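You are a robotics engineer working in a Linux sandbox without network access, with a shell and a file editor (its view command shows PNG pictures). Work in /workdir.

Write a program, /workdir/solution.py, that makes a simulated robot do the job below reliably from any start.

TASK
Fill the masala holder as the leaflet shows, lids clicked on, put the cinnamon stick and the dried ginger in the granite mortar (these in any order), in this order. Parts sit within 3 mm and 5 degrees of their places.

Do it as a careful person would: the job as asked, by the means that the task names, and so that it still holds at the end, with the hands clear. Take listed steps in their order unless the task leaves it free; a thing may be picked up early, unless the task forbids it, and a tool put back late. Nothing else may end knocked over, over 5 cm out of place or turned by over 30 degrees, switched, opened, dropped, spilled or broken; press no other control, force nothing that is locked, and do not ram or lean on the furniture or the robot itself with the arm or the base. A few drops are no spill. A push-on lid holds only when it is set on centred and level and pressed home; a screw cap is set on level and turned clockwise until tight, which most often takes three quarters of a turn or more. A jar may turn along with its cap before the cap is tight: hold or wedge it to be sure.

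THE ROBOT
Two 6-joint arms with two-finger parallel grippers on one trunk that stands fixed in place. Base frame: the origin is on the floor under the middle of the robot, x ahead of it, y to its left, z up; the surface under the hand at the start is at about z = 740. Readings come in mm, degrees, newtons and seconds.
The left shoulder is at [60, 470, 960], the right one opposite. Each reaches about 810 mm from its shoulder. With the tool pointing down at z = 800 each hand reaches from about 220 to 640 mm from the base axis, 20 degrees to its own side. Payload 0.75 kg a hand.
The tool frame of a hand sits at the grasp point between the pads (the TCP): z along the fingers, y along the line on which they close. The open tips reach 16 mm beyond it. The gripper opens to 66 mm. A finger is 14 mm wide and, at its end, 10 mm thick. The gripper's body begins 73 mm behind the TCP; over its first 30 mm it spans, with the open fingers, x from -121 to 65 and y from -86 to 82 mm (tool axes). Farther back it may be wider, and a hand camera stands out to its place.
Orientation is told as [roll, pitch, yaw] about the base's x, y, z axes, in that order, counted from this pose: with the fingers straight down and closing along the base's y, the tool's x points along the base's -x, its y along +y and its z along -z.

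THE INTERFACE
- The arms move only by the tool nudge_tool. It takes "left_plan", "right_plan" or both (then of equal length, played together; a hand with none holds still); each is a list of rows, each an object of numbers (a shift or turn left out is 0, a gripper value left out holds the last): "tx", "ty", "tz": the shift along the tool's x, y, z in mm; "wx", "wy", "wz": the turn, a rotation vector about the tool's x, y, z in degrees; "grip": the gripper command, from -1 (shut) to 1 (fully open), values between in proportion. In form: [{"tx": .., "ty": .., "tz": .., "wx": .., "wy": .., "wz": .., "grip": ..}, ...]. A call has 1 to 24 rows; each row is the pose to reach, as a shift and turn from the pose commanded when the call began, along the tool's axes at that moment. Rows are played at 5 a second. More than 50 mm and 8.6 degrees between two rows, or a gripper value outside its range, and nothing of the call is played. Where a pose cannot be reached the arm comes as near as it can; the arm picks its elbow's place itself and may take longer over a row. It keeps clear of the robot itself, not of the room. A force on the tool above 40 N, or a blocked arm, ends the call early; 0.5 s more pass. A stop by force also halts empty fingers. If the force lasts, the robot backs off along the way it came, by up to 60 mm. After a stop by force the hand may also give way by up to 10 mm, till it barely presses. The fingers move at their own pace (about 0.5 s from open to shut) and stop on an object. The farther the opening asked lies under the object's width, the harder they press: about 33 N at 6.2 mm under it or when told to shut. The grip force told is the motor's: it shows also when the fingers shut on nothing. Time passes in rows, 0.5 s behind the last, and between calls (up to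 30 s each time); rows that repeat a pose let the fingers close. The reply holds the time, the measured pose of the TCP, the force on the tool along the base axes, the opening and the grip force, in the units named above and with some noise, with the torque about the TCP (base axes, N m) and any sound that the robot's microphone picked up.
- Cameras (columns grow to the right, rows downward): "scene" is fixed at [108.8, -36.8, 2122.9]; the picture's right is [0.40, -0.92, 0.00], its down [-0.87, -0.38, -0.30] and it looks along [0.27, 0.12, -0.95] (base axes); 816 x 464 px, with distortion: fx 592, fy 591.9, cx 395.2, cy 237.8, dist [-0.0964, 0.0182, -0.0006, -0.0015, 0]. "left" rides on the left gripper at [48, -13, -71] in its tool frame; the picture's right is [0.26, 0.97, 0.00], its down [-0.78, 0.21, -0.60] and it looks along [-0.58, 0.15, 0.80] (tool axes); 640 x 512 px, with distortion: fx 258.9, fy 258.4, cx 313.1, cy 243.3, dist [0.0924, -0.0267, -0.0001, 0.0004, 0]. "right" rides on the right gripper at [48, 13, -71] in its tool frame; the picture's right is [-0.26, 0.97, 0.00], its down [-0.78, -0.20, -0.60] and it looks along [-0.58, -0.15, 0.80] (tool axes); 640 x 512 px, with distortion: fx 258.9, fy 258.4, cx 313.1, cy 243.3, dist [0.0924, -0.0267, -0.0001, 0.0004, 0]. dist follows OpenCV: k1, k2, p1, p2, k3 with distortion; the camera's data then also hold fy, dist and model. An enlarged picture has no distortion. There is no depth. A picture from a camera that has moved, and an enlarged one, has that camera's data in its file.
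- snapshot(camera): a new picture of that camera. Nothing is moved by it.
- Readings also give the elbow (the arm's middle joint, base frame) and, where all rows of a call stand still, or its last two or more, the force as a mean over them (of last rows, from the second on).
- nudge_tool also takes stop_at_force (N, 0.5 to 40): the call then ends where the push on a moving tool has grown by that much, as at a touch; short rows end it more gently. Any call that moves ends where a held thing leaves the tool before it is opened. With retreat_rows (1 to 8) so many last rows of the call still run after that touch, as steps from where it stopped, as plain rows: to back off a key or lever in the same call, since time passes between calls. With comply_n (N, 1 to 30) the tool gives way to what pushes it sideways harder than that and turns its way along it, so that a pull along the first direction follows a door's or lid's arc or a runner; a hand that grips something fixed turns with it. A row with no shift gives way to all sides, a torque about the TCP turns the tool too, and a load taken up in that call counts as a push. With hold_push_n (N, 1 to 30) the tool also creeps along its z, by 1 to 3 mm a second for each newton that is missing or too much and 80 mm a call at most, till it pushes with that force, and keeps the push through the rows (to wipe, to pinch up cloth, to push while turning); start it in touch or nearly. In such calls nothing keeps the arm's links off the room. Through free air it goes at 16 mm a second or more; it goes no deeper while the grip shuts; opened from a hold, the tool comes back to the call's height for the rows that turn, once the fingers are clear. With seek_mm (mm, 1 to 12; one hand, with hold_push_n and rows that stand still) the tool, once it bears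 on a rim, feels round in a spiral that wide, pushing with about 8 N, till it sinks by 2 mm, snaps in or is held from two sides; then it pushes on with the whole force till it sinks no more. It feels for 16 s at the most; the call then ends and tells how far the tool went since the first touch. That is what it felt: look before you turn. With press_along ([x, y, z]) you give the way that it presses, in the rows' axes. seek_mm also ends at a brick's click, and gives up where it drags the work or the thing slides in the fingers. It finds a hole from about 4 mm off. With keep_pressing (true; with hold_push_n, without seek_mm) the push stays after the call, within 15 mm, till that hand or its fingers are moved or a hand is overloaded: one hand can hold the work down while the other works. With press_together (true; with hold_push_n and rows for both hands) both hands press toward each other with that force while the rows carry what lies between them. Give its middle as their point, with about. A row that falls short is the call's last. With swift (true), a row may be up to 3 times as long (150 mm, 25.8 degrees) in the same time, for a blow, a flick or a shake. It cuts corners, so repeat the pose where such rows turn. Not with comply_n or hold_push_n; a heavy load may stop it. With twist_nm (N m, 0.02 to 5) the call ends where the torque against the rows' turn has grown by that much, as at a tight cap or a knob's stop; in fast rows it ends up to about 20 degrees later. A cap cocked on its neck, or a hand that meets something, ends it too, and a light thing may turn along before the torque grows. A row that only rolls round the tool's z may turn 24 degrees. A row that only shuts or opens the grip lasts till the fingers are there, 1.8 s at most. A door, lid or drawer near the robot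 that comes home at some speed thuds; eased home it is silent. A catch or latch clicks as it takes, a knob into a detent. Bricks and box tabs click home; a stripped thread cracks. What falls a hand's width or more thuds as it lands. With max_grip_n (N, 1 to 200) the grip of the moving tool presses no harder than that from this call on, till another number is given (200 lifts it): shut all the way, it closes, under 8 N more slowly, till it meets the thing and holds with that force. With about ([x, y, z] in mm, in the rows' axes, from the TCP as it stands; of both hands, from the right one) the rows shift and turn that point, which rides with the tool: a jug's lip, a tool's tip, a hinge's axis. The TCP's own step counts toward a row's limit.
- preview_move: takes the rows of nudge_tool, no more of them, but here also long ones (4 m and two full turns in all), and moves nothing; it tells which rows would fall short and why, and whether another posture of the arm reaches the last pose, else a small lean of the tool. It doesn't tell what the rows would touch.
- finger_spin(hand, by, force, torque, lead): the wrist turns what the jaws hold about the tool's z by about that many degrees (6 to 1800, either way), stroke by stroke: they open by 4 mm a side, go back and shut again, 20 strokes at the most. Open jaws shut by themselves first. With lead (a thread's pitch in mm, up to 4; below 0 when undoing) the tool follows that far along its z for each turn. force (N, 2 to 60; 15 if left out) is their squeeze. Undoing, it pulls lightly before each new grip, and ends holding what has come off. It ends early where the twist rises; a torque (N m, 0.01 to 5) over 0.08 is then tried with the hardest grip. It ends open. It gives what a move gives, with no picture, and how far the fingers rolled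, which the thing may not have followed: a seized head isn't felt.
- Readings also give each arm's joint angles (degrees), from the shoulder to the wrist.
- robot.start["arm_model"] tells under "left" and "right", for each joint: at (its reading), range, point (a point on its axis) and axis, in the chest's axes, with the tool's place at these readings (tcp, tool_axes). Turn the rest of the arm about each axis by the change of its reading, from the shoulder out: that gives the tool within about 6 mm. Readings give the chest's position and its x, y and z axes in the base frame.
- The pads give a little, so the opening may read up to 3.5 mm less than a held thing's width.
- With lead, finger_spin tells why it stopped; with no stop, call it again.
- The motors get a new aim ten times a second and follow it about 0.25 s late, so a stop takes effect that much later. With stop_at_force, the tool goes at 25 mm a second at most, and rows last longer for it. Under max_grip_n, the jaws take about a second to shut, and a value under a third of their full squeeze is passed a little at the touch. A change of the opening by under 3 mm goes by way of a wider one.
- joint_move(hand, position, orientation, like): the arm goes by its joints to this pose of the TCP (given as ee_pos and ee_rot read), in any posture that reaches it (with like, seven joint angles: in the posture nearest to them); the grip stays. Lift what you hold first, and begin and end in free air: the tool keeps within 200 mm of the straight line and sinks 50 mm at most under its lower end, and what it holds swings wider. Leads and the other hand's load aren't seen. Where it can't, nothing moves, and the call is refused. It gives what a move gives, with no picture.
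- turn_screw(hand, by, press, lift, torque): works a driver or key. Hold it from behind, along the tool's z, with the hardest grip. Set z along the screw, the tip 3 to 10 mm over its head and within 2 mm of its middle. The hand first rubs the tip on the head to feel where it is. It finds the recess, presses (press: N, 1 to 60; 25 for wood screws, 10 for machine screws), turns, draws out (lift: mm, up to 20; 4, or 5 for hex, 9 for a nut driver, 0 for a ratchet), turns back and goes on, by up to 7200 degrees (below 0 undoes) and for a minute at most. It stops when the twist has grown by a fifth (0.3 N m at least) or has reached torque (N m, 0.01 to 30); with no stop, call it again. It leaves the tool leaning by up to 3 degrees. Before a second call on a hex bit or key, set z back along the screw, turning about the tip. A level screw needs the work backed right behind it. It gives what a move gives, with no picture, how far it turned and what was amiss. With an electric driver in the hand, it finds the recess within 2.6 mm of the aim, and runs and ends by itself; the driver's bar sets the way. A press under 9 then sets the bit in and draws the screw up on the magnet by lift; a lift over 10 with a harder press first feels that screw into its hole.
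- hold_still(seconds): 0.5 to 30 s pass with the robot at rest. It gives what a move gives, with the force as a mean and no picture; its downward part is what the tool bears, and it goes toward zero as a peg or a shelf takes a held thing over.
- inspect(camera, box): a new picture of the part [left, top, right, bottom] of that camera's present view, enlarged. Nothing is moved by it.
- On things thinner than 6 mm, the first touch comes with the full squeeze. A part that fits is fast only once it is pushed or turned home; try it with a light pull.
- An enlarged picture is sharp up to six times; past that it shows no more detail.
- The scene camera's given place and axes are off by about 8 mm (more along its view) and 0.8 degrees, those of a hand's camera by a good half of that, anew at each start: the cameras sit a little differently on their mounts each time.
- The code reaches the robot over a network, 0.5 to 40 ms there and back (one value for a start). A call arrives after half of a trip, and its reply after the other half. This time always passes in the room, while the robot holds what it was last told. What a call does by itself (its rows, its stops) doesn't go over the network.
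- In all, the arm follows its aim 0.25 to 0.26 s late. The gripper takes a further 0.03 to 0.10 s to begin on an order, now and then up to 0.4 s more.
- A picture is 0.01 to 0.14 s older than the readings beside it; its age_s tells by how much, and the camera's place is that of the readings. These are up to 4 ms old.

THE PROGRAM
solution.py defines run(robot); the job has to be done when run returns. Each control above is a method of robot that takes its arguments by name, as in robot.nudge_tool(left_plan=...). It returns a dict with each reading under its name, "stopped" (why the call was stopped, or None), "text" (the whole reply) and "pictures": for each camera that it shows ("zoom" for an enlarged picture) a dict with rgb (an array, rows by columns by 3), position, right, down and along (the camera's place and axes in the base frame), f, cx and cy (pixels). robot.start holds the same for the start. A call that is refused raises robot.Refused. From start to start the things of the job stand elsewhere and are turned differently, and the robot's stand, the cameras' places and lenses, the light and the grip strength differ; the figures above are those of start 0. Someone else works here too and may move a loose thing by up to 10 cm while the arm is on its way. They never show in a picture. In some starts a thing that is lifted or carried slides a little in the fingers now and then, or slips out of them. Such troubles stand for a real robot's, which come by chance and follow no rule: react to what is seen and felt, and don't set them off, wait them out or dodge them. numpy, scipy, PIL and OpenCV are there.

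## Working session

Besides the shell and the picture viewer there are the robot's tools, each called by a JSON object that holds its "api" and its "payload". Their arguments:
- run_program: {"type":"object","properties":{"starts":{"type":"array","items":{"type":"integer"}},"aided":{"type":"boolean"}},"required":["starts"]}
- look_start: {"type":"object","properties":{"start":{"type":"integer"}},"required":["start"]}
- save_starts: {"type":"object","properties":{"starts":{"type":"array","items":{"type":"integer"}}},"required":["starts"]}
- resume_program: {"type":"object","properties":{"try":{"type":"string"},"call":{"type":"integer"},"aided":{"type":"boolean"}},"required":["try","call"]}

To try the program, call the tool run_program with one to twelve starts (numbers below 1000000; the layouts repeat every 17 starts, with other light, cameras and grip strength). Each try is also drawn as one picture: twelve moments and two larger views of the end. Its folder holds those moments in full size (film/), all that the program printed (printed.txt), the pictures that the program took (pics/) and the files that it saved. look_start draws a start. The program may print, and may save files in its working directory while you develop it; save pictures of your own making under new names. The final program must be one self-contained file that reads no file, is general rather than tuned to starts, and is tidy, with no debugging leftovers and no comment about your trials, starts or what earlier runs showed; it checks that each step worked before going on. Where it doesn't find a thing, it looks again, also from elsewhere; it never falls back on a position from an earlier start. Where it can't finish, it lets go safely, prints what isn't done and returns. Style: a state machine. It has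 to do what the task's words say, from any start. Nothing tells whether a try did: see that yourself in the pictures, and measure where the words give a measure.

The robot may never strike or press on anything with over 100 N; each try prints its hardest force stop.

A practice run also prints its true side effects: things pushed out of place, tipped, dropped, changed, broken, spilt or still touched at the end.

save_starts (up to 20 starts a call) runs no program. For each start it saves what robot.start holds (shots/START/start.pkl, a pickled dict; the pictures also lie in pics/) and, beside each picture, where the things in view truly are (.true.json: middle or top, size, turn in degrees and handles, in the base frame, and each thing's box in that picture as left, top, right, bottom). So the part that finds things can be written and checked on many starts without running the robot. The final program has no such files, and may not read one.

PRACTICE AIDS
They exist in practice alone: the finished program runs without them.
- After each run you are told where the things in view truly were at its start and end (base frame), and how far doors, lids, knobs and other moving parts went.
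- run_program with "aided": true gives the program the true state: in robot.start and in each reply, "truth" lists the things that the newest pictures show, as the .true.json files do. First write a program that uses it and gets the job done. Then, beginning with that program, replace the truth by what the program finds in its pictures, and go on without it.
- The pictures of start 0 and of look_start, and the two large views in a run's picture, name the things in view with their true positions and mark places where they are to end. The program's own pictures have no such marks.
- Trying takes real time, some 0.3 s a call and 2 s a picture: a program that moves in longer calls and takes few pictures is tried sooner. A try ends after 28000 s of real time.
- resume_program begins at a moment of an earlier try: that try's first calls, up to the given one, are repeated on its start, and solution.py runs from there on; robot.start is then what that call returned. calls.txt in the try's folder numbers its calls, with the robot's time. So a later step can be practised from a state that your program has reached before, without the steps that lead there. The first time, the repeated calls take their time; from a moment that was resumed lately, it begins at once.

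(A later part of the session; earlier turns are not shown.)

```bash
cd /workdir && cat src/50_plan.py
```

```text
# ---------------------------------------------------------------- planning grasps and ways

WIDE_OPEN = 66.0
HOLDER_GYRATION = 130.0
BOARD_TO_WALL = 710.0


def box_points(low, high, spacing=18):
    axes = [np.linspace(a, b, int(np.ceil((b - a) / spacing)) + 1) for a, b in zip(low, high)]
    points = np.array(list(itertools.product(*axes)))
    return points[((points == low) | (points == high)).any(1)]


HAND_BODY = np.vstack([box_points((-32, -86, -110), (36, 82, -70), 23), box_points((30, -26, -103), (65, 26, -84)),
                       box_points((-121, -30, -140), (-40, 30, -82), 30), box_points((-45, -45, -230), (45, 45, -110), 45)])


def finger_points(opening):
    return np.array([(x * (6.5 + 0.3 * back), side * (opening / 2 + y * max(9, 4 + 0.45 * back)), 16 - back)
                     for back in (0, 8, 16, 24, 34, 44, 56, 70) for x in (-1, 0, 1) for y in (0, 1) for side in (-1, 1)])


class Terrain:
    """What is in the hand's way, as upright columns: each has a place, half sizes, a ring, a radius and a top."""

    def __init__(self, world, things):
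        self.world = world
        columns = [(world.holder, (170, 105), 0, 0, HOLDER_TOP - 7), (flat(0, 0, 0), (172, 700), 0, 0, 850)]
        columns += [(post, (0, 0), 0, 5, BOARD_TOP + 12) for post in world.posts]
        for thing in things:
            length, width, height = thing.kind.size
            ring = 40 if thing.name == "mortar" else 0
            top = apply(thing.pose, thing.kind.corners())[:, 2].max()
            columns.append((thing.pose @ pose(UP * height / 2), ((length - width) / 2, 0), ring,
                            width / 2 - ring + height / 2 * np.sin(lean_of(thing.pose)) * thing.kind.round, top))
        places, *rest = zip(*columns)
        self.centres = np.array([where[:2, 3] for where in places])
        self.cos, self.sin = np.array([rot_z(yaw_of(where))[:2, 0] for where in places]).T
        self.halves, self.rings, self.radii, self.tops = map(np.array, rest)

    def clearance(self, points, but_holder=False):
        """How far the nearest of these points is from the nearest obstacle, beside it or above it."""
        gap = min((points[:, 2] - self.world.clutter[cells_of(points)]).min(), 60)
        low = points[points[:, 2] < self.tops.max() + gap]
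        if len(low):
            x, y = (low[:, None, :2] - self.centres).transpose(2, 0, 1)
            along = np.maximum(np.abs(x * self.cos + y * self.sin) - self.halves[:, 0], 0)
            across = np.maximum(np.abs(y * self.cos - x * self.sin) - self.halves[:, 1], 0)
            beside = np.abs(np.hypot(along, across) - self.rings) - self.radii
            gap = min(gap, np.maximum(beside, low[:, 2:] - self.tops)[:, int(but_holder):].min())
        return gap

    def hand_clearance(self, tool, fingers):
        body = apply(tool, HAND_BODY)
        body[:, 2] -= 5
        return min(self.clearance(np.vstack([body, apply(tool, fingers)])), body[:, 2].min() - BOARD_TOP)

    def working_room(self, tool, fingers):
        """The hand's clearance, also from the wall on the left, with whatever slack is allowed."""
        to_wall = self.world.board[1, 3] + BOARD_TO_WALL - apply(tool, HAND_BODY)[:, 1].max()
        return min(self.hand_clearance(tool, fingers), to_wall) + self.world.slack


@dataclass
class Grip:
    """How a kind is held: the point between the pads, the height of the fingertips, the width there and the opening.

    A thing that is hard to reach may be held higher up, by the fingertips alone; spare tells by how much.
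    """
    point: tuple
    tips: float
    width: float
    opening: float
    spare: float = 0.0
    round: bool = False

    def poses(self):
        """The tool's poses in the thing's frame, each with how much less sure it is than the plain one."""
        holds = [(tilt, 0, 0) for tilt in TILTS if tilt <= 48 and (tilt >= 0 or not self.round)]
        holds += [(tilt, self.spare, short) for tilt in TILTS for short in (0, 4, 8, 12)
                  if self.spare and 30 + 2.5 * short <= tilt <= 56 + self.spare]
        (x, y, z), poses = self.point, []
        for (tilt, rise, short), side, azimuth in itertools.product(holds, sorted({y, -y}), [0, np.pi][:2 - self.round]):
            rotation = aimed(azimuth, tilt * DEG)
            depth = 16 - (z - self.tips - rise / 2 - 6 * abs(np.sin(tilt * DEG))) / np.cos(tilt * DEG)
            position = (x - short * np.cos(azimuth), side, z + rise * (0.5 + short / 25)) - depth * rotation[:, 2]
            poses.append((pose(position, rotation), (tilt / 25) ** 2 + 3 * (rise > 0) + short ** 2 / 5))
        return poses


TILTS = (-30, -20, -10, 0, 8, 16, 24, 30, 35, 39, 42, 45, 48, *range(50, 73, 2))
GRIPS = {
    "tin": Grip((0, 0, 35), 18, 44, 64, 16, True),
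    "fallen": Grip((8, 0, 22), 12, 44, 64),
    "lid": Grip((0, 0, 8), 0.5, 52, 66, 4, True),
    "mortar": Grip((0, 39.7, 45), 35, 12, 26, 0, True),
    "pestle": Grip((-3, 0, 14.5), 10.5, 28, 42),
    "scoop": Grip((-22, 0, 14), 10, 26, 42),
    "cinnamon": Grip((0, 0, 7.5), 1.5, 14.5, 32, 3),
    "ginger": Grip((0, 0, 8), 1.5, 17, 34, 3),
}
UNTURNED = [np.eye(4)]
SPINS = [flat(0, 0, 0, angle) for angle in np.arange(0, 360, 10) * DEG]
TIPPED = [spin @ pose(5 * UP, rot_y(12 * DEG)) for spin in SPINS]
HOVER = 70.0


def strain(arm, tool, mass=0.0, lifting=False):
    """How awkward a tool pose, and the hover above it, are for the arm with this mass; infinite where they can't be done."""
    joints = arm.model.rough_joints(tool)
    room = np.minimum(joint_room(joints), joint_room(arm.model.rough_joints(shifted(tool, HOVER * UP))))
    effort = (10 / (np.abs(room) / DEG + 3)) ** 2 + (joints[..., 3] / 1.2) ** 2 + (joints[..., 5] / 2) ** 2
    for mishap in arm.mishaps:
        near = np.linalg.norm(tool[..., :3, 3] - mishap[:3, 3], axis=-1) < 40
        effort += 4 * (near & ((tool[..., :3, :3] * mishap[:3, :3]).sum((-1, -2)) > 1 + 2 * np.cos(12 * DEG)))
    if lifting:
        effort += np.where(overloaded(joints, mass), np.inf, 15 * overloaded(joints, 1.25 * mass))
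    return np.where(room > 0, effort + 7 * overloaded(joints, mass), np.inf)


def bearing_of(arm, point):
    x, y, _ = point - shoulder(arm.hand)
    return np.arctan2(y, x)


def drawn_back(arm, tool, up, back):
    """A tool pose raised and drawn toward the arm's shoulder."""
    return shifted(tool, rot_z(bearing_of(arm, tool[:3, 3])) @ (-back, 0, up))


@dataclass
class Way:
    """One way for an arm to hold a thing at a place; where is the thing's pose, turned to suit it if it may be."""
    effort: float
    arm: Arm
    grasp: np.ndarray
    doubt: float
    where: np.ndarray


def ways(arms, grasps, where, spins, terrain, opening, mass=0.0, lifting=False):
    """For each arm and each of the grasps, the easiest way to hold a thing at this pose."""
    fingers, found = finger_points(opening), []
    for arm in arms:
        bearing = bearing_of(arm, where[:3, 3])
        x, y, _ = aimed(bearing, 55 * DEG)[:, 2] @ where[:3, :3]
        turned = where @ flat(0, 0, 0, np.arctan2(y, x) * (len(spins) > 1)) @ np.array(spins)
        tipping = np.array([15 * lean_of(spin) for spin in spins])
        for grasp, doubt in grasps:
            best = Way(np.inf, arm, grasp, doubt, where)
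            tools = turned @ grasp
            camera_behind = tools[:, :3, 0] @ rot_z(bearing)[:, 0] < (-0.3 if doubt > 2.5 and len(spins) > 1 else 0.8)
            efforts = np.where(camera_behind, strain(arm, tools, mass, lifting) + tipping, np.inf)
            for index in efforts.argsort():
                if efforts[index] >= best.effort:
                    break
                clearance = terrain.working_room(tools[index], fingers) if terrain else np.inf
                effort = efforts[index] + (8 / (clearance + 1)) ** 2 if clearance > 2 else np.inf
                if effort < best.effort:
                    best.effort, best.where = effort, turned[index]
            found.append(best)
    return found


def least(options):
    return min((way.effort + way.doubt for way in options), default=np.inf)


@dataclass(eq=False)
class Seat:
    """Where a thing is to end, in the holder's frame, and how far it slides in to get there."""
    title: str
    name: str
    pose: np.ndarray
    depth: float

    @property
    def kind_name(self):
        return "tin" if self.name in SPICES else self.name

    @property
    def spins(self):
        return SPINS if KINDS[self.kind_name].round or not self.depth else UNTURNED

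    def thing(self, holder):
        return Thing(self.name, holder @ self.pose)


STAGES = [
    [Seat(f"{spice} tin in its well", spice, flat(*WELLS[spice], -12), 12) for spice in SPICES],
    [Seat(f"lid on the {spice} tin", "lid", flat(*WELLS[spice], 29.5), 10.5) for spice in SPICES],
    [Seat("mortar in its recess", "mortar", flat(*MORTAR_RECESS, -12), 12)],
    [Seat("pestle in its slot", "pestle", flat(*PESTLE_SLOT, -12), 9)],
    [Seat("scoop in its slot", "scoop", flat(*SCOOP_SLOT, -12), 11)],
    [Seat(f"{name} in the mortar", name, flat(*MORTAR_RECESS, 20), 0) for name in ("cinnamon", "ginger")],
]
SEATS = list(itertools.chain(*STAGES))

# Places on the holder's top at which one arm can leave the mortar for the other.
MORTAR_STOPOVERS = [flat(x, -30, 0) for x in (-10, 20, 50)]


@dataclass
class Move:
    """One pick and one setting down; with no seat, the thing is only set down at a handier spot."""
    effort: float
    arm: Arm
    thing: Thing
    grasp: np.ndarray
    start: np.ndarray
    end: np.ndarray
    seat: Seat
    holder: np.ndarray

    @property
    def grip_point(self):
        x, y, z = GRIPS[self.thing.kind_name].point
        return np.array([x, np.copysign(y, self.grasp[1, 3]), z])


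@dataclass
class Pull:
    """The shut fingers dip into a hollow of the holder at one pose and draw it along to the other."""
    arm: Arm
    start: np.ndarray
    end: np.ndarray
    holder: np.ndarray


def easiest(moves):
    return min((move for move in moves if move and move.effort < np.inf), key=lambda move: move.effort, default=None)


class Planner:
    """Chooses the next move from what is known of the world."""

    def __init__(self, arms, world, done):
        self.arms, self.world = arms, world
        self.placed = [seat.thing(world.holder) for seat in done if seat.depth]
        self.left = [seat for seat in SEATS if seat not in done]
        self.due = next((due for due in ([seat for seat in stage if seat not in done] for stage in STAGES) if due), [])

    def terrain(self, *without, more=()):
        return Terrain(self.world, [thing for thing in (*self.world.things, *self.placed, *more) if thing not in without])

    def filled_by_then(self, thing):
        """What else may have been put into the holder when this thing's turn comes."""
        last = max(index for index, stage in enumerate(STAGES) if thing.name in [seat.name for seat in stage])
        return [seat.thing(self.world.holder) for seat in itertools.chain(*STAGES[:last + 1]) if seat.depth and seat in self.left]

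    def picks(self, thing, terrain, where=None, spins=SPINS, lifting=True):
        grip = GRIPS[thing.kind_name]
        return ways(self.arms, grip.poses, thing.pose if where is None else where, spins if grip.round else UNTURNED,
                    terrain, grip.opening, thing.kind.mass, lifting)

    def settings(self, seat, terrain):
        grip = GRIPS[seat.kind_name]
        return ways(self.arms, grip.poses, self.world.holder @ seat.pose, seat.spins, terrain, grip.width + 6,
                    KINDS[seat.kind_name].mass)

    def rightings(self, thing):
        """The ways to stand a fallen tin up on a free spot."""
        grasps = [(RIGHTED @ grasp, 0) for grasp, _ in GRIPS["fallen"].poses]
        options = [ways(self.arms, grasps, spot, SPINS[::2] + TIPPED[::2], self.terrain(thing), GRIPS["fallen"].opening)
                   for spot in self.free_spots(thing)[::24]]
        best = [min(each, key=lambda way: way.effort) for each in zip(*options)]
        return [replace(way, where=way.where @ RIGHTED) for way in best]

    def landing(self, arm, held, places, spins):
        """The easiest way to set a thing down at one of these places as it is held; or None."""
        options = [way for where in places
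                   for way in ways([arm], [(inverse(held.pose), 0)], where, spins, self.terrain(), arm.opening + 6)]
        return min((way for way in options if way.effort < np.inf), key=lambda way: way.effort, default=None)

    def joined(self, thing, picks, settings, seat):
        return easiest(Move(pick.effort + put.effort + pick.doubt, pick.arm, thing, pick.grasp, pick.where, put.where,
                            seat, self.world.holder) for pick, put in zip(picks, settings))

    def free_spots(self, thing, unwanted=lambda where: False):
        """Poses on the board, between the two arms, at which the thing would stand in full view and clear of all else."""
        terrain, spots = self.terrain(thing), []
        half_length, half_width = np.array(BOARD_SIZE) / 2 - thing.kind.size[0] / 2 - 8
        for x, y in itertools.product(np.linspace(-half_length, half_length, 38), np.linspace(-half_width, half_width, 15)):
            where = self.world.board @ flat(x, y, 0)
            gap = terrain.clearance(where[None, :3, 3]) - thing.kind.size[0] / 2
            in_view = self.world.room_in_view[cells_of(where[:3, 3])] > thing.kind.size[0] / 2 + 25
            if gap > 10 and in_view and not unwanted(where):
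                spots.append((abs(where[1, 3]) / 20 + where[0, 3] / 20 - min(gap, 25), where))
        chosen = []
        for _, where in sorted(spots, key=lambda each: each[0]):
            if len(chosen) < 12 and all(apart(where, other) > 50 for other in chosen):
                chosen.append(where)
        yaws = [0] if thing.kind.round else np.arange(0, 360, 30) * DEG
        return [where @ flat(0, 0, 0, yaw) for where in chosen for yaw in yaws]

    def aside(self, thing, seat=None, unwanted=lambda where: False, more_spots=()):
        """The move to a free spot from which the thing will be easiest to take to its seat; the effort is of both."""
        picks = self.picks(thing, self.terrain(thing))
        if least(picks) == np.inf:
            return None
        steep = min(picks, key=lambda way: way.effort + way.doubt).grasp[2, 0] < -0.65 and thing.kind.round
        seat = seat or next(seat for seat in self.left + SEATS if seat.name == thing.name)
        settings = self.rightings(thing) if thing.fallen else self.settings(seat, self.terrain(*self.world.things))
        terrain, moves = self.terrain(thing, more=self.filled_by_then(thing)), []
        for spot in (*self.free_spots(thing, unwanted), *more_spots):
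            there = puts = self.picks(thing, terrain, spot)
            if steep or thing.name == "mortar":
                puts = self.picks(thing, terrain, spot, SPINS + TIPPED * bool(steep), lifting=False)
            first = self.joined(thing, picks, puts, None)
            second = self.joined(thing, there, settings, seat)
            if first:
                first.effort += 3 + (second.effort if second else 100)
                moves.append(first)
        return easiest(moves)

    def delivery(self, things, seat):
        """The move of one of these things to the seat, or toward it where that is much easier."""
        fallen = things[0].fallen
        settings = self.rightings(things[0]) if fallen else self.settings(seat, self.terrain(*things))
        picks = {thing: self.picks(thing, self.terrain(thing)) for thing in things}
        direct = easiest(self.joined(thing, picks[thing], settings, None if fallen else seat) for thing in things)
        if least(settings) == np.inf or direct and direct.effort < 7:
            return direct
        stopovers = [self.world.holder @ where for where in MORTAR_STOPOVERS if seat.name == "mortar"]
        detour = self.aside(min(things, key=lambda each: least(picks[each])), seat, more_spots=stopovers)
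        return easiest([direct, detour if detour and detour.effort < 100 else None])

    def unblocking(self, thing):
        """The move that takes away a neighbour which hampers the grasp of this thing."""
        hampered = least(self.picks(thing, self.terrain(thing)))
        near = sorted((other for other in self.world.things if other is not thing and apart(other.pose, thing.pose) < 170),
                      key=lambda other: apart(other.pose, thing.pose))
        for count, other in enumerate(near * int(hampered > 10), 1):
            if least(self.picks(thing, self.terrain(thing, *near[:count]))) < hampered - 8:
                move = self.aside(other, unwanted=lambda where: apart(where, thing.pose) < 150)
                if move:
                    return move
        return None

    def urgent(self, thing):
        """Whether a thing lies on the holder, or so close behind it that the filled holder would be in the way."""
        if not within(self.world.holder, HOLDER_SIZE, thing.pose[:3, 3], -130):
            return False
        now, then = (least(self.picks(thing, self.terrain(*self.world.things, more=more)))
                     for more in ((), self.filled_by_then(thing)))
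        return within(self.world.holder, HOLDER_SIZE, thing.pose[:3, 3]) or then > now + 4

    def room_for(self, pull):
        """A move that takes a thing out of the holder's way, or None."""
        def crowds(where):
            return within(pull.holder, HOLDER_SIZE, where[:3, 3], -55)

        things = [thing for thing in self.world.things if crowds(thing.pose) and thing.name != "pestle"]
        return next(filter(None, (self.aside(thing, unwanted=crowds) for thing in things)), None)

    def next_move(self):
        """Urgent things go first; then the seats that are hardest to reach, since the nearer ones would screen them."""
        seats = sorted(self.due, key=lambda seat: -least(self.settings(seat, None)))
        for thing in filter(self.urgent, self.world.things):
            seat = next((seat for seat in seats if seat.name == thing.name), None)
            move = self.unblocking(thing) or seat and self.delivery([thing], seat) or self.aside(thing)
            if move:
                return move
        hampered = []
        for seat in seats:
            things = self.world.named(seat.name)
            move = things and self.delivery(things, seat)
            if move and least(self.picks(move.thing, self.terrain(move.thing))) < 10:
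                return move
            hampered.append((things, move or None))
        for things, _ in hampered:
            for move in filter(None, map(self.unblocking, things)):
                return move
        return easiest(move for _, move in hampered)

    def awkwardness(self, holder):
        """How far beyond comfort the seats that are left would lie with the holder at this pose."""
        world, total = copy.copy(self.world), 0.0
        world.holder = holder
        for seat in (seat for seat in self.left if seat.depth):
            terrain = Terrain(world, [other.thing(holder) for other in SEATS[:SEATS.index(seat)] if other.name != "lid"])
            where, grip, efforts = holder @ seat.pose, GRIPS[seat.kind_name], []
            for arm in self.arms:
                spin = flat(0, 0, 0, (bearing_of(arm, where[:3, 3]) - yaw_of(where)) * grip.round)
                efforts.append(least(ways([arm], grip.poses, where, [spin], None if grip.round else terrain, grip.width + 6)))
            total += np.clip(min(efforts) - 8, 0, 30) + min(*efforts, 8) / 8
        return total

    def pull(self):
        """A pull that brings the seats within easy reach and leaves the holder near its first place; or None."""
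        world, terrain = self.world, Terrain(self.world, [])
        best, chosen = self.awkwardness(world.holder) - 5, None
        edge = rectangle(np.zeros(3), *HOLDER_SIZE, spacing=12).points - 18 * UP
        hollows = [(seat.pose[:3, 3] * [1, 1, 0], 35.5 if seat.name == "mortar" else 23.5)
                   for seat in self.left if seat.kind_name in ("tin", "mortar") and best > 4]
        for (centre, radius), angle in itertools.product(hollows, np.arange(0, 360, 12) * DEG):
            way, holder, length = rot_z(angle)[:, 0], world.holder, 0
            while length < 57 and way @ holder[:3, :3] @ centre > 0:
                ahead = dragged(holder, centre, way * 3)
                if (apart(ahead, world.first_holder) > 44 or abs(yaw_of(inverse(world.first_holder) @ ahead)) > 20 * DEG
                        or terrain.clearance(apply(ahead, edge), but_holder=True) < 15):
                    break
                holder, length = ahead, length + 3
            if length > 8 and (score := self.awkwardness(holder)) < best:
                if dip := self.dip(apply(world.holder, centre), way, radius, length):
                    best, chosen = score, Pull(*dip, holder)
        return chosen

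    def dip(self, centre, way, radius, length):
        """The easiest arm and its two poses for a pull by this length with the fingers in the hollow at this centre."""
        options, terrain = [(np.inf, None)], self.terrain()
        for arm, tilt in itertools.product(self.arms, (0, 10, 20)):
            rotation = aimed(bearing_of(arm, centre), tilt * DEG)
            start = pose(centre - 11 * UP - 16 * rotation[:, 2], rotation)
            end = shifted(start, way * (length + radius - np.abs(way @ rotation[:, :2]) @ (6.8, 7)))
            if all(terrain.hand_clearance(shifted(tool, 11 * UP), finger_points(0)) > 3 for tool in (start, end)):
                options.append((strain(arm, start) + strain(arm, end) + tilt / 10, (arm, start, end)))
        return min(options, key=lambda each: each[0])[1]


def dragged(holder, point, shift):
    """Where the holder slides to when a point of it is drawn a little way."""
    lever = holder[:3, :3] @ point
    swing = np.cross(lever, shift)[2] / (HOLDER_GYRATION ** 2 + lever @ lever)
    return pose(holder[:3, 3] + shift - swing * np.cross(UP, lever), rot_z(swing) @ holder[:3, :3])


def route(arm, goal, terrain, held=None):
    """Legs of tool poses that lead up, across and down to a goal, no higher than need be.

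    held is the thing in the hand, with its pose in the tool's frame; it is kept as level as it is at both ends.
    """
    start = arm.tool
    first, last = arm.model.joints(start), arm.model.joints(goal)
    parts = np.linspace(0, 1, 3 + int(np.abs(last - first)[:3].max() / (1.5 * DEG) + np.abs(last - first).max() / (8 * DEG)))
    across = [arm.model.tool(first + part * (last - first)) for part in parts]
    points = finger_points(WIDE_OPEN if held is None else arm.opening)
    for part, where in zip(parts, across):
        where[2, 3] = start[2, 3] + part * (goal[2, 3] - start[2, 3])
        if held is not None:
            upward = unit(start[2, :3] + part * (goal[2, :3] - start[2, :3]))
            where[:3, :3] = turn(np.cross(where[:3, :3] @ upward, UP)) @ where[:3, :3]
    if held is not None:
        points = np.vstack([points, *(apply(held.pose, held.kind.corners() * (part, part, 1)) for part in (0, 0.5, 1))])
    margin = 22 if held is None else 28

    def clear(where):
        low = apply(where, points)
        return min(terrain.hand_clearance(where, points), (low[:, 2] - terrain.world.surface(low)).min()) > margin

    height = 0.0
    for where in across:
        while not clear(shifted(where, UP * max(height - where[2, 3], 0))) and height < 1100:
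            height = max(height, where[2, 3]) + 4
    across = [shifted(where, UP * max(height - where[2, 3], 0)) for where in across]
    legs = [[between(start, across[0], part) for part in np.linspace(0, 1, 6)], across,
            [between(across[-1], goal, part) for part in np.linspace(0, 1, 6)]]
    return [leg for leg in legs if np.abs(as_step(inverse(leg[0]) @ leg[-1]) / spread(1, 0.5)).max() > 1]
```

```bash
cd /workdir && cat src/40_arm.py src/45_sight.py
```

```text
# ---------------------------------------------------------------- the arms

SIDES = {"left": 1, "right": -1}
UPPER_ARM, FOREARM, HAND = np.array([59.5, 0, 300]), 300.0, 199.75
LOWEST_JOINTS = np.array([-170, -95, 22, -150, 12, -165]) * DEG
HIGHEST_JOINTS = np.array([170, 69.7, 170, 150, 122, 165]) * DEG
STIFFNESS = np.array([3.4, 3.4, 3.4, 1.3, 1.3, 1.3]) / DEG
SHOULDER_TORQUE = 13.0


def shoulder(hand):
    return np.array([60.0, 470.0 * SIDES[hand], 960.0])


def chain(hand, joints):
    """The tool's pose, the six joint axes and a point on each of them."""
    base = rot_z(joints[0])
    elbow = shoulder(hand) + base @ rot_y(joints[1]) @ UPPER_ARM
    forearm = base @ rot_y(joints[1] + joints[2])
    wrist = elbow + FOREARM * forearm[:, 2]
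    rolled = forearm @ rot_z(joints[3])
    rotation = rolled @ rot_y(joints[4]) @ rot_z(joints[5])
    axes = np.array([UP, base[:, 1], base[:, 1], forearm[:, 2], rolled[:, 1], rotation[:, 2]])
    points = np.array([shoulder(hand), shoulder(hand), elbow, wrist, wrist, wrist])
    return pose(wrist + HAND * rotation[:, 2], rotation), axes, points


def forward(hand, joints):
    return chain(hand, joints)[0]


def backward(hand, tool, least_elbow=0.0):
    """The joint angles for a tool pose, or for each of a stack; where that is too far, the hand ends nearer the shoulder."""
    x, y, z = (tool[..., :3, 3] - HAND * tool[..., :3, 2] - shoulder(hand)).T
    upper, offset = np.linalg.norm(UPPER_ARM), np.arctan2(UPPER_ARM[0], UPPER_ARM[2])
    bend = np.arccos(np.clip((x * x + y * y + z * z - upper ** 2 - FOREARM ** 2) / (2 * upper * FOREARM), -1, 1))
    bend = np.maximum(bend, least_elbow - offset)
    lean = np.arctan2(np.hypot(x, y), z) - np.arctan2(FOREARM * np.sin(bend), upper + FOREARM * np.cos(bend))
    heading = np.arctan2(y, x)
    ahead, aside, upward = np.moveaxis(tool[..., :3, :3], (-2, -1), (0, 1))
    ahead, aside = np.cos(heading) * ahead + np.sin(heading) * aside, np.cos(heading) * aside - np.sin(heading) * ahead
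    cos, sin = np.cos(lean + bend), np.sin(lean + bend)
    across, along = cos * ahead - sin * upward, sin * ahead + cos * upward
    return np.array([heading, lean - offset, bend + offset, np.arctan2(aside[2], across[2]),
                     np.arccos(np.clip(along[2], -1, 1)), np.arctan2(along[1], -along[0])]).T


def joint_room(joints):
    return np.minimum(joints - LOWEST_JOINTS, HIGHEST_JOINTS - joints).min(-1)


def torques(hand, joints, force, own_weight=True):
    """What the arm's weight and a force (N) on the tool do to each joint, in N m."""
    tool, axes, points = chain(hand, joints)
    loads = [(tool[:3, 3], np.asarray(force, float), 6)]
    if own_weight:
        loads += [(points[1:3].mean(0), -12.8 * UP, 2), (points[2:4].mean(0), -9.8 * UP, 3),
                  (apply(tool, (-10, 0, -120)), -8.8 * UP, 6)]
    return sum((np.cross(place - points, pull) * axes).sum(1) * (np.arange(6) < count) for place, pull, count in loads) / 1000


def overloaded(joints, mass):
    """Whether the shoulder is too weak to lift a thing of this mass (kg) here; it can still hold and lower it."""
    _, lean, bend, roll, wrist, _ = joints.T
    weight, slope = 9.81 * mass, lean + bend
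    upper = UPPER_ARM[0] * np.cos(lean) + UPPER_ARM[2] * np.sin(lean)
    hand = np.sin(slope) * np.cos(wrist) + np.cos(slope) * np.sin(wrist) * np.cos(roll)
    torque = upper * (25 + weight) + FOREARM * np.sin(slope) * (13.7 + weight) + HAND * hand * (3.5 + weight)
    return torque / 1000 > SHOULDER_TORQUE


def aimed(azimuth, tilt, roll=0.0):
    """The tool's rotation with the fingers tilted from straight down toward an azimuth."""
    return rot_z(azimuth) @ rot_y(np.pi - tilt) @ rot_z(roll)


class Calibration:
    """Where the hand and its camera truly are at given joint readings.

    The numbers: six joint offsets, the joints' give under load, a step of the base and one of the camera's seat.
    They are fitted to views (joint angles with the camera's true pose) and to where the camera sees the fingertips.
    """

    EXPECTED = np.r_[np.zeros(6), np.array([0, 0.05, 0.05, 0.5, 0.5, 0]) * DEG, np.zeros(12)]
    SPREAD = np.r_[np.full(6, 2 * DEG), np.array([1e-4, 0.05, 0.05, 0.3, 0.3, 1e-4]) * DEG,
                   spread((15, 15, 3), (0.25, 0.25, 1e-4)), spread(6, 0.45)]

    def __init__(self, hand, mount):
        self.hand, self.given_mount, self.fingertips = hand, mount, None
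        self.forget()

    def forget(self):
        self.views = []
        self.adopt(self.EXPECTED)

    def adopt(self, numbers):
        self.numbers = numbers
        self.base = pose(shoulder(self.hand)) @ step(numbers[12:18]) @ pose(-shoulder(self.hand))
        self.from_base = inverse(self.base)
        self.mount = self.given_mount @ step(numbers[18:])

    def errors(self, joints, load):
        return self.numbers[:6] + self.numbers[6:12] * torques(self.hand, joints, -9.81 * load * UP)

    def tool(self, joints, load=0.0):
        return self.base @ forward(self.hand, joints + self.errors(joints, load))

    def joints(self, tool, load=0.0):
        true = backward(self.hand, self.from_base @ tool, LOWEST_JOINTS[2] + self.numbers[2])
        return true - self.errors(true - self.errors(true, load), load)

    def rough_joints(self, tool):
        return backward(self.hand, self.from_base @ tool) - self.numbers[:6]

    def misses(self, numbers):
        self.adopt(numbers)
        parts = [(numbers - self.EXPECTED) / self.SPREAD]
        parts += [as_step(inverse(self.tool(joints)) @ camera @ inverse(self.mount)) / spread(0.6, 0.17)
                  for joints, camera in self.views]
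        if self.fingertips is not None:
            parts.append((apply(self.mount, self.fingertips) - FINGERTIPS) / 0.3)
        return np.concatenate(parts)

    def solve(self):
        """Fit the numbers; gives the worst miss as a multiple of the usual one."""
        numbers = self.numbers
        for _ in range(3):
            misses = self.misses(numbers)
            slopes = np.array([self.misses(numbers + 1e-3 * nudge) - misses for nudge in np.diag(self.SPREAD)]).T / 1e-3
            numbers = numbers - self.SPREAD * np.linalg.lstsq(slopes, misses, rcond=None)[0]
        return np.abs(self.misses(numbers)[len(numbers):]).max()


class Stopped(Exception):
    """A move ended early."""


def eased(count):
    """Fractions of a way that starts and ends gently."""
    even = np.arange(1, count + 1) / count
    return 0.3 * even + 0.7 * even ** 2 * (3 - 2 * even)


class Arm:
    """One arm. It is commanded joint by joint, so that each joint's friction can be allowed for."""

    def __init__(self, robot, hand):
        self.robot, self.hand, self.side = robot, hand, SIDES[hand]
        self.load, self.sounds, self.in_step = 0.0, [], False
        self.learned, self.mishaps = np.zeros((2, 6)), []
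        self.take(robot.start)
        self.commanded = self.reading
        self.model = Calibration(hand, inverse(self.reading) @ Picture.of(robot.start["pictures"][hand]).camera)

    def take(self, reply):
        self.reply = reply
        swing = Rotation.from_euler("xyz", reply[self.hand + "_ee_rot"], degrees=True).as_matrix()
        self.reading = pose(reply[self.hand + "_ee_pos"], swing @ rot_y(np.pi))
        self.joints = backward(self.hand, self.reading)
        self.opening = reply[self.hand + "_gripper_width"]
        self.sounds += re.findall("snap|click|pop", str(reply.get("heard")))

    @property
    def clicked(self):
        """Whether the last that was heard of a lid is that it went on."""
        return bool(self.sounds) and self.sounds[-1] != "pop"

    @property
    def tool(self):
        return self.model.tool(self.joints, self.load)

    @property
    def pinned(self):
        return overloaded(self.joints, self.load)

    @property
    def command(self):
        return backward(self.hand, self.commanded)

    def picture(self):
        picture = Picture.of(self.robot.snapshot(camera=self.hand)["pictures"][self.hand])
        self.reading = picture.camera @ inverse(self.model.given_mount)
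        self.joints = backward(self.hand, self.reading)
        picture.camera = self.tool @ self.model.mount
        return picture

    def enlargement(self, box):
        picture = Picture.of(self.robot.inspect(camera=self.hand, box=box)["pictures"]["zoom"])
        picture.camera = self.tool @ self.model.mount @ inverse(self.reading @ self.model.given_mount) @ picture.camera
        return picture

    def lag(self, joints, direction):
        """By how much the command must lead these joint angles, moving in this direction (-1..1 for each)."""
        load = -9.81 * self.load * UP
        weight, sag = torques(self.hand, joints, load)[1], torques(self.hand, joints, load, own_weight=False) / STIFFNESS
        rising = np.array([0.15, 0.1 - 0.05 * weight, -0.2, 0.1, 0, 0.1]) * DEG + self.learned[1]
        falling = np.array([-0.15, -0.9 - 0.2 * weight, -0.8, -0.1, -0.15, -0.1]) * DEG + self.learned[0]
        return falling + (rising - falling) * (direction + 1) / 2 - sag

    def play(self, commands, opening=None, **options):
        """Play joint commands, one a row."""
        poses, last = [], self.commanded
        for joints in commands:
            goal = forward(self.hand, joints)
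            gap = as_step(inverse(last) @ goal)
            count = int(max(np.linalg.norm(gap[:3]) / 49, np.linalg.norm(gap[3:]) / (8.4 * DEG))) + 1
            poses += [between(last, goal, (index + 1) / count) for index in range(count)]
            last = goal
        for first in range(0, len(poses), 24):
            part = poses[first:first + 24]
            steps = [as_step(inverse(self.commanded) @ goal) / spread(1, 1) for goal in part]
            rows = [dict(zip(("tx", "ty", "tz", "wx", "wy", "wz"), map(float, six))) for six in steps]
            if opening is not None:
                rows[0]["grip"] = float(np.clip(opening / 33 - 1, -1, 1))
            self.take(self.robot.nudge_tool(**{self.hand + "_plan": rows}, **options))
            self.commanded = part[-1]
            trace(self, part, opening)  #DEV
            if self.reply["stopped"]:
                note('    STOP', self.reply['text'][:300].replace('\n', ' | '))  #DEV
                self.commanded, self.in_step = self.reading, False
                raise Stopped(self.reply["stopped"])

    def follow(self, path, free=True, **options):
        """Run through these joint angles, leading each joint by its lag. A move through free air teaches the lag."""
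        commands, last, direction = [], self.joints, np.zeros(6)
        for joints in path:
            moving = np.abs(joints - last) > 0.08 * DEG
            if direction[1] < 0 and moving[1] and joints[1] > last[1]:
                commands += commands[-1:]
            direction = np.where(moving, np.sign(joints - last), direction)
            commands.append(joints + self.lag(joints, direction))
            last = np.where(moving, joints, last)
        self.play(commands, **options)
        keep(what='miss', hand=self.hand, free=free, load=self.load, direction=direction, miss=path[-1] - self.joints, dz=(self.tool - self.model.tool(path[-1], self.load))[:3, 3], joints=self.joints, time=self.reply['time_s'])  #DEV
        if free:
            miss = np.clip(path[-1] - self.joints, -0.5 * DEG, 0.5 * DEG) * [0.3, 0.3, 0.15, 0, 0, 0]
            self.learned += miss * [direction < 0, direction > 0]

    def paced(self, poses, speed):
        """Joint angles, one set a row, for a gentle run through these tool poses at about speed (mm a row)."""
        joints = np.array([self.model.joints(where, self.load) for where in poses])
        shifts = np.linalg.norm(np.diff([where[:3, 3] for where in poses], axis=0), axis=1)
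        swings = np.abs(np.diff(joints, axis=0)).max(1) / (0.18 * DEG)
        rows = np.r_[0, np.cumsum(np.maximum(shifts, swings) / speed + 1e-6)]
        times = rows[-1] * eased(int(rows[-1] * 1.3) + 2)
        return list(np.array([np.interp(times, rows, angles) for angles in joints.T]).T)

    def run_along(self, legs, speed, **options):
        self.follow([joints for poses in legs for joints in self.paced(poses, speed)], **options)

    def glide(self, goal, speed=14, **options):
        """Move the tool along a straight line."""
        self.run_along([[between(self.tool, goal, part) for part in np.linspace(0, 1, 8)]], speed, **options)

    def trim(self, point, target, tolerance=0.5, tries=5):
        """Bring a point of the tool over a target with the wrist alone, the other joints being too coarse for that."""
        for index in range(tries + 1):
            miss = (target - apply(self.tool, point))[:2]
            if np.linalg.norm(miss) < tolerance or index == tries:
                return np.linalg.norm(miss)
            tool, axes, points = chain(self.hand, self.joints)
            slopes = np.cross(axes, apply(tool, point) - points)[3:5, :2].T
            change = np.linalg.solve(slopes.T @ slopes + 30 ** 2 * np.eye(2), slopes.T @ miss)
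            self.play([self.command + np.r_[0, 0, 0, np.clip(change, -1.5 * DEG, 1.5 * DEG), 0]])

    def sink(self, depth):
        """Go down by a few mm from where the tool is, keeping whatever the wrist has been trimmed by."""
        lower = self.model.joints(shifted(self.tool, -UP * depth), self.load)
        change, command = lower - self.joints, self.command
        if change[1] > -0.1 * DEG:
            command[1] = max(command[1], self.joints[1] + self.lag(self.joints, 1)[1])
        else:
            command[1] = self.joints[1] + self.lag(self.joints, -1)[1]
        self.play([command + part * change for part in eased(2 + int(depth / 4))])

    def push(self, newtons):
        """Press down harder by this much."""
        self.play([self.command + torques(self.hand, self.joints, -newtons * UP, own_weight=False) / STIFFNESS])

    def relax(self):
        """Stop pressing on whatever the tool touches."""
        self.play([self.joints + self.lag(self.joints, 0)] * 2)

    def grip(self, opening):
        self.play([self.command] * 2, opening)

    def sweep(self, goal, **options):
        """Go straight to these joint angles."""
        count = int(np.abs(goal - self.joints).max() / (5 * DEG)) + 3
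        self.follow([self.joints + part * (goal - self.joints) for part in eased(count)], **options)

    def jump(self, goal):
        """Go to a pose that is given in full, so that the commanded pose is a known one again."""
        angles = Rotation.from_matrix(goal[:3, :3] @ rot_y(np.pi)).as_euler("xyz", degrees=True)
        self.take(self.robot.joint_move(hand=self.hand, position=goal[:3, 3].tolist(), orientation=angles.tolist(),
                                        like=list(self.reply[self.hand + "_joint angles"])))
        self.commanded, self.in_step = goal, True

    def resync(self):
        if not self.in_step:
            self.jump(shifted(self.reading, 15 * UP))

    def resting(self, heading):
        """Joint angles with the hand high and near the shoulder, turned inward by a heading."""
        return np.array([-heading * self.side, -10 * DEG, 95 * DEG, 0, 90 * DEG, 0])


# ---------------------------------------------------------------- what a hand's camera sees


class Sight:
    """One picture from a hand's camera, in which the holder and the things can be located."""

    def __init__(self, arm, things, held=None):
        self.picture = arm.picture()
        self.tool, self.opening = arm.tool, arm.opening
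        self.things = [thing for thing in things if apart(thing.pose, self.tool) < 260]
        self.held = held
        keep(what='sight', picture=(self.picture.focal, self.picture.centre, self.picture.camera, self.picture.distortion), tool=self.tool, opening=self.opening, hand=arm.hand, joints=arm.joints, things=[(t.name, t.pose.copy()) for t in self.things], held=held and (held.name, held.pose.copy()), number=snap_count())  #DEV

    def solids(self, without=None):
        solids = [(thing.kind.shape, thing.pose) for thing in self.things if thing is not without]
        if self.held is not None and self.held is not without:
            solids.append((self.held.kind.shape, self.tool @ self.held.pose))
        return solids + [(Fingers(self.opening), self.tool)]

    def fingertips(self):
        """The point between the fingertips in the camera's frame, or None."""
        ranges = [np.arange(-14, 15, 2)] * 3 + [[0]] * 3
        fit = search_outline(self.picture, Fingers(self.opening).outline().moved, self.tool, self.tool, spread(6, 0.45),
                             ranges, 4, 4)
        note('    fingers', as_step(inverse(self.tool) @ fit.pose) / spread(1, 1), 'support %.2f %d' % (fit.support, fit.count))  #DEV
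        return apply(inverse(self.picture.camera) @ fit.pose, FINGERTIPS) if fit.support > 0.75 else None

    def holder(self, guess, sigma, reach=0, swing=0):
        """Fit the holder; with a reach (mm) and a swing (degrees) it is first searched for that widely."""
        eye = self.picture.camera[:3, 3]
        edge = HOLDER_EDGE.moved(guess)
        near = HOLDER_OUTLINE.moved(guess) + edge[((eye - edge.points) * edge.across).sum(1) > 10]
        near = near[np.linalg.norm(near.points - eye, axis=1) < 6 * (eye[2] - HOLDER_TOP)]
        visible = unhidden(near, eye, self.solids()).moved(inverse(guess))
        frame = pose(guess[:3, 3])
        if not reach:
            return fit_outline(self.picture, visible.moved, guess, frame, sigma)
        shifts = np.arange(-reach, reach + 1, 3 + reach // 30)
        ranges = [shifts, shifts, np.linspace(-0.4, 0.4, 1 + 2 * (reach // 15)) * reach * (reach >= 15), [0], [0],
                  np.arange(-swing, swing + 0.1, 2) * DEG]
        return search_outline(self.picture, visible.moved, guess, frame, sigma, ranges, 4, 4)

    def thing(self, thing, guess, sigma, reach=0):
        """Fit a thing that lies about; with a reach (mm) it is first searched for that widely."""
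        picture = self.picture.halved() if thing.kind.close_up else self.picture
        outline_at = outliner(thing.kind.near, picture, self.solids(thing))
        frame = pose(apply(guess, UP * thing.kind.pivot))
        if not reach:
            return fit_outline(picture, outline_at, guess, frame, sigma)
        shifts = np.arange(-reach, reach + 0.1, 1.5)
        heights = [-8, 0, 8] if sigma[2] > 4 else [0]
        turns = [np.arange(-4, 5) * each / 2 if each > 10 * DEG else [-each, 0, each] if each > 2 * DEG else [0]
                 for each in sigma[3:]]
        return search_outline(picture, outline_at, guess, frame, sigma, [shifts, shifts, heights, *turns], 3, len(heights) + 2)

    def in_hand(self, point):
        """Fit the held thing, which can slide between the pads and turn about the held point; in the tool's frame."""
        picture = self.picture.halved()
        outline_at = outliner(self.held.kind.near, picture, self.solids(self.held)[-1:])
        frame, guess = self.tool @ pose(apply(self.held.pose, point)), self.tool @ self.held.pose
        best = fit_outline(picture, outline_at, guess, frame, spread((1.5, 0.8, 1.5), (1.2, 2.5, 1)), reaches=(4, 3, 2, 2))
        for reach, swing in ((7.5, 12), (24, 68)):
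            shifts, sigma = np.arange(-reach, reach + 0.1, 1.5), spread((reach / 2, 1, reach / 2), (1.5, 0.6 * swing, 1))
            ranges = [shifts, [0], shifts, [0], np.arange(-swing, swing + 1, 4) * DEG, [0]]
            fit = search_outline(picture, outline_at, guess, frame, sigma, ranges)
            if fit.count > 40 and fit.support > 0.6 and fit.strength * fit.visible > 1.25 * best.strength * best.visible:
                note('      wider', reach, '%.2f %d from %.2f %d' % (fit.support, fit.count, best.support, best.count))  #DEV
                best = fit
        best.pose = inverse(self.tool) @ best.pose
        return best


LOOKOUT = np.array([260.0, 240.0, 1260.0])
ABOVE_FINGERS = [[left, 0, left + 220, 160] for left in (0, 210, 420)]


def lookouts(arm):
    """Tool poses from which the hand's camera, always at one high point, sees the work area strip by strip."""
    for pitch in (31, 52, 72):
        rotation = turn((-12 * DEG * arm.side, 0, 0)) @ rot_y(-pitch * DEG) @ rot_z(np.pi) @ LOOKING_DOWN
        yield pose(LOOKOUT * (1, arm.side, 1), rotation) @ inverse(arm.model.mount)


def viewpoints(arm, terrain):
    """Tool poses from which the hand's camera sees the holder; each differs most from those before it."""
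    holder, poses = terrain.world.holder[:3, 3], []
    toward = unit((holder - shoulder(arm.hand)) * [1, 1, 0])
    bearing = np.arctan2(toward[1], toward[0])
    for azimuth, tilt, roll, distance in itertools.product((-40, 0, 40), (-5, 10, 25), (-75, -35, 0, 35, 75), (175, 230, 290)):
        camera = pose(rotation=aimed(bearing + azimuth * DEG, tilt * DEG, roll * DEG)) @ arm.model.mount
        camera[:3, 3] = holder - 35 * toward - distance * camera[:3, 2]
        tool = camera @ inverse(arm.model.mount)
        if camera[2, 2] < -0.55 and strain(arm, tool) < 2.5 and terrain.hand_clearance(tool, finger_points(WIDE_OPEN)) > 45:
            poses.append(tool)
    poses.sort(key=lambda tool: strain(arm, tool))
    joints = np.array([arm.model.rough_joints(tool) for tool in poses])
    gaps = np.full(len(poses), np.inf)
    for _ in poses:
        index = gaps.argmax()
        yield poses[index]
        gaps = np.minimum(gaps, np.linalg.norm((joints - joints[index]) * [2, 1.5, 1, 1, 1, 0.7], axis=1))
```

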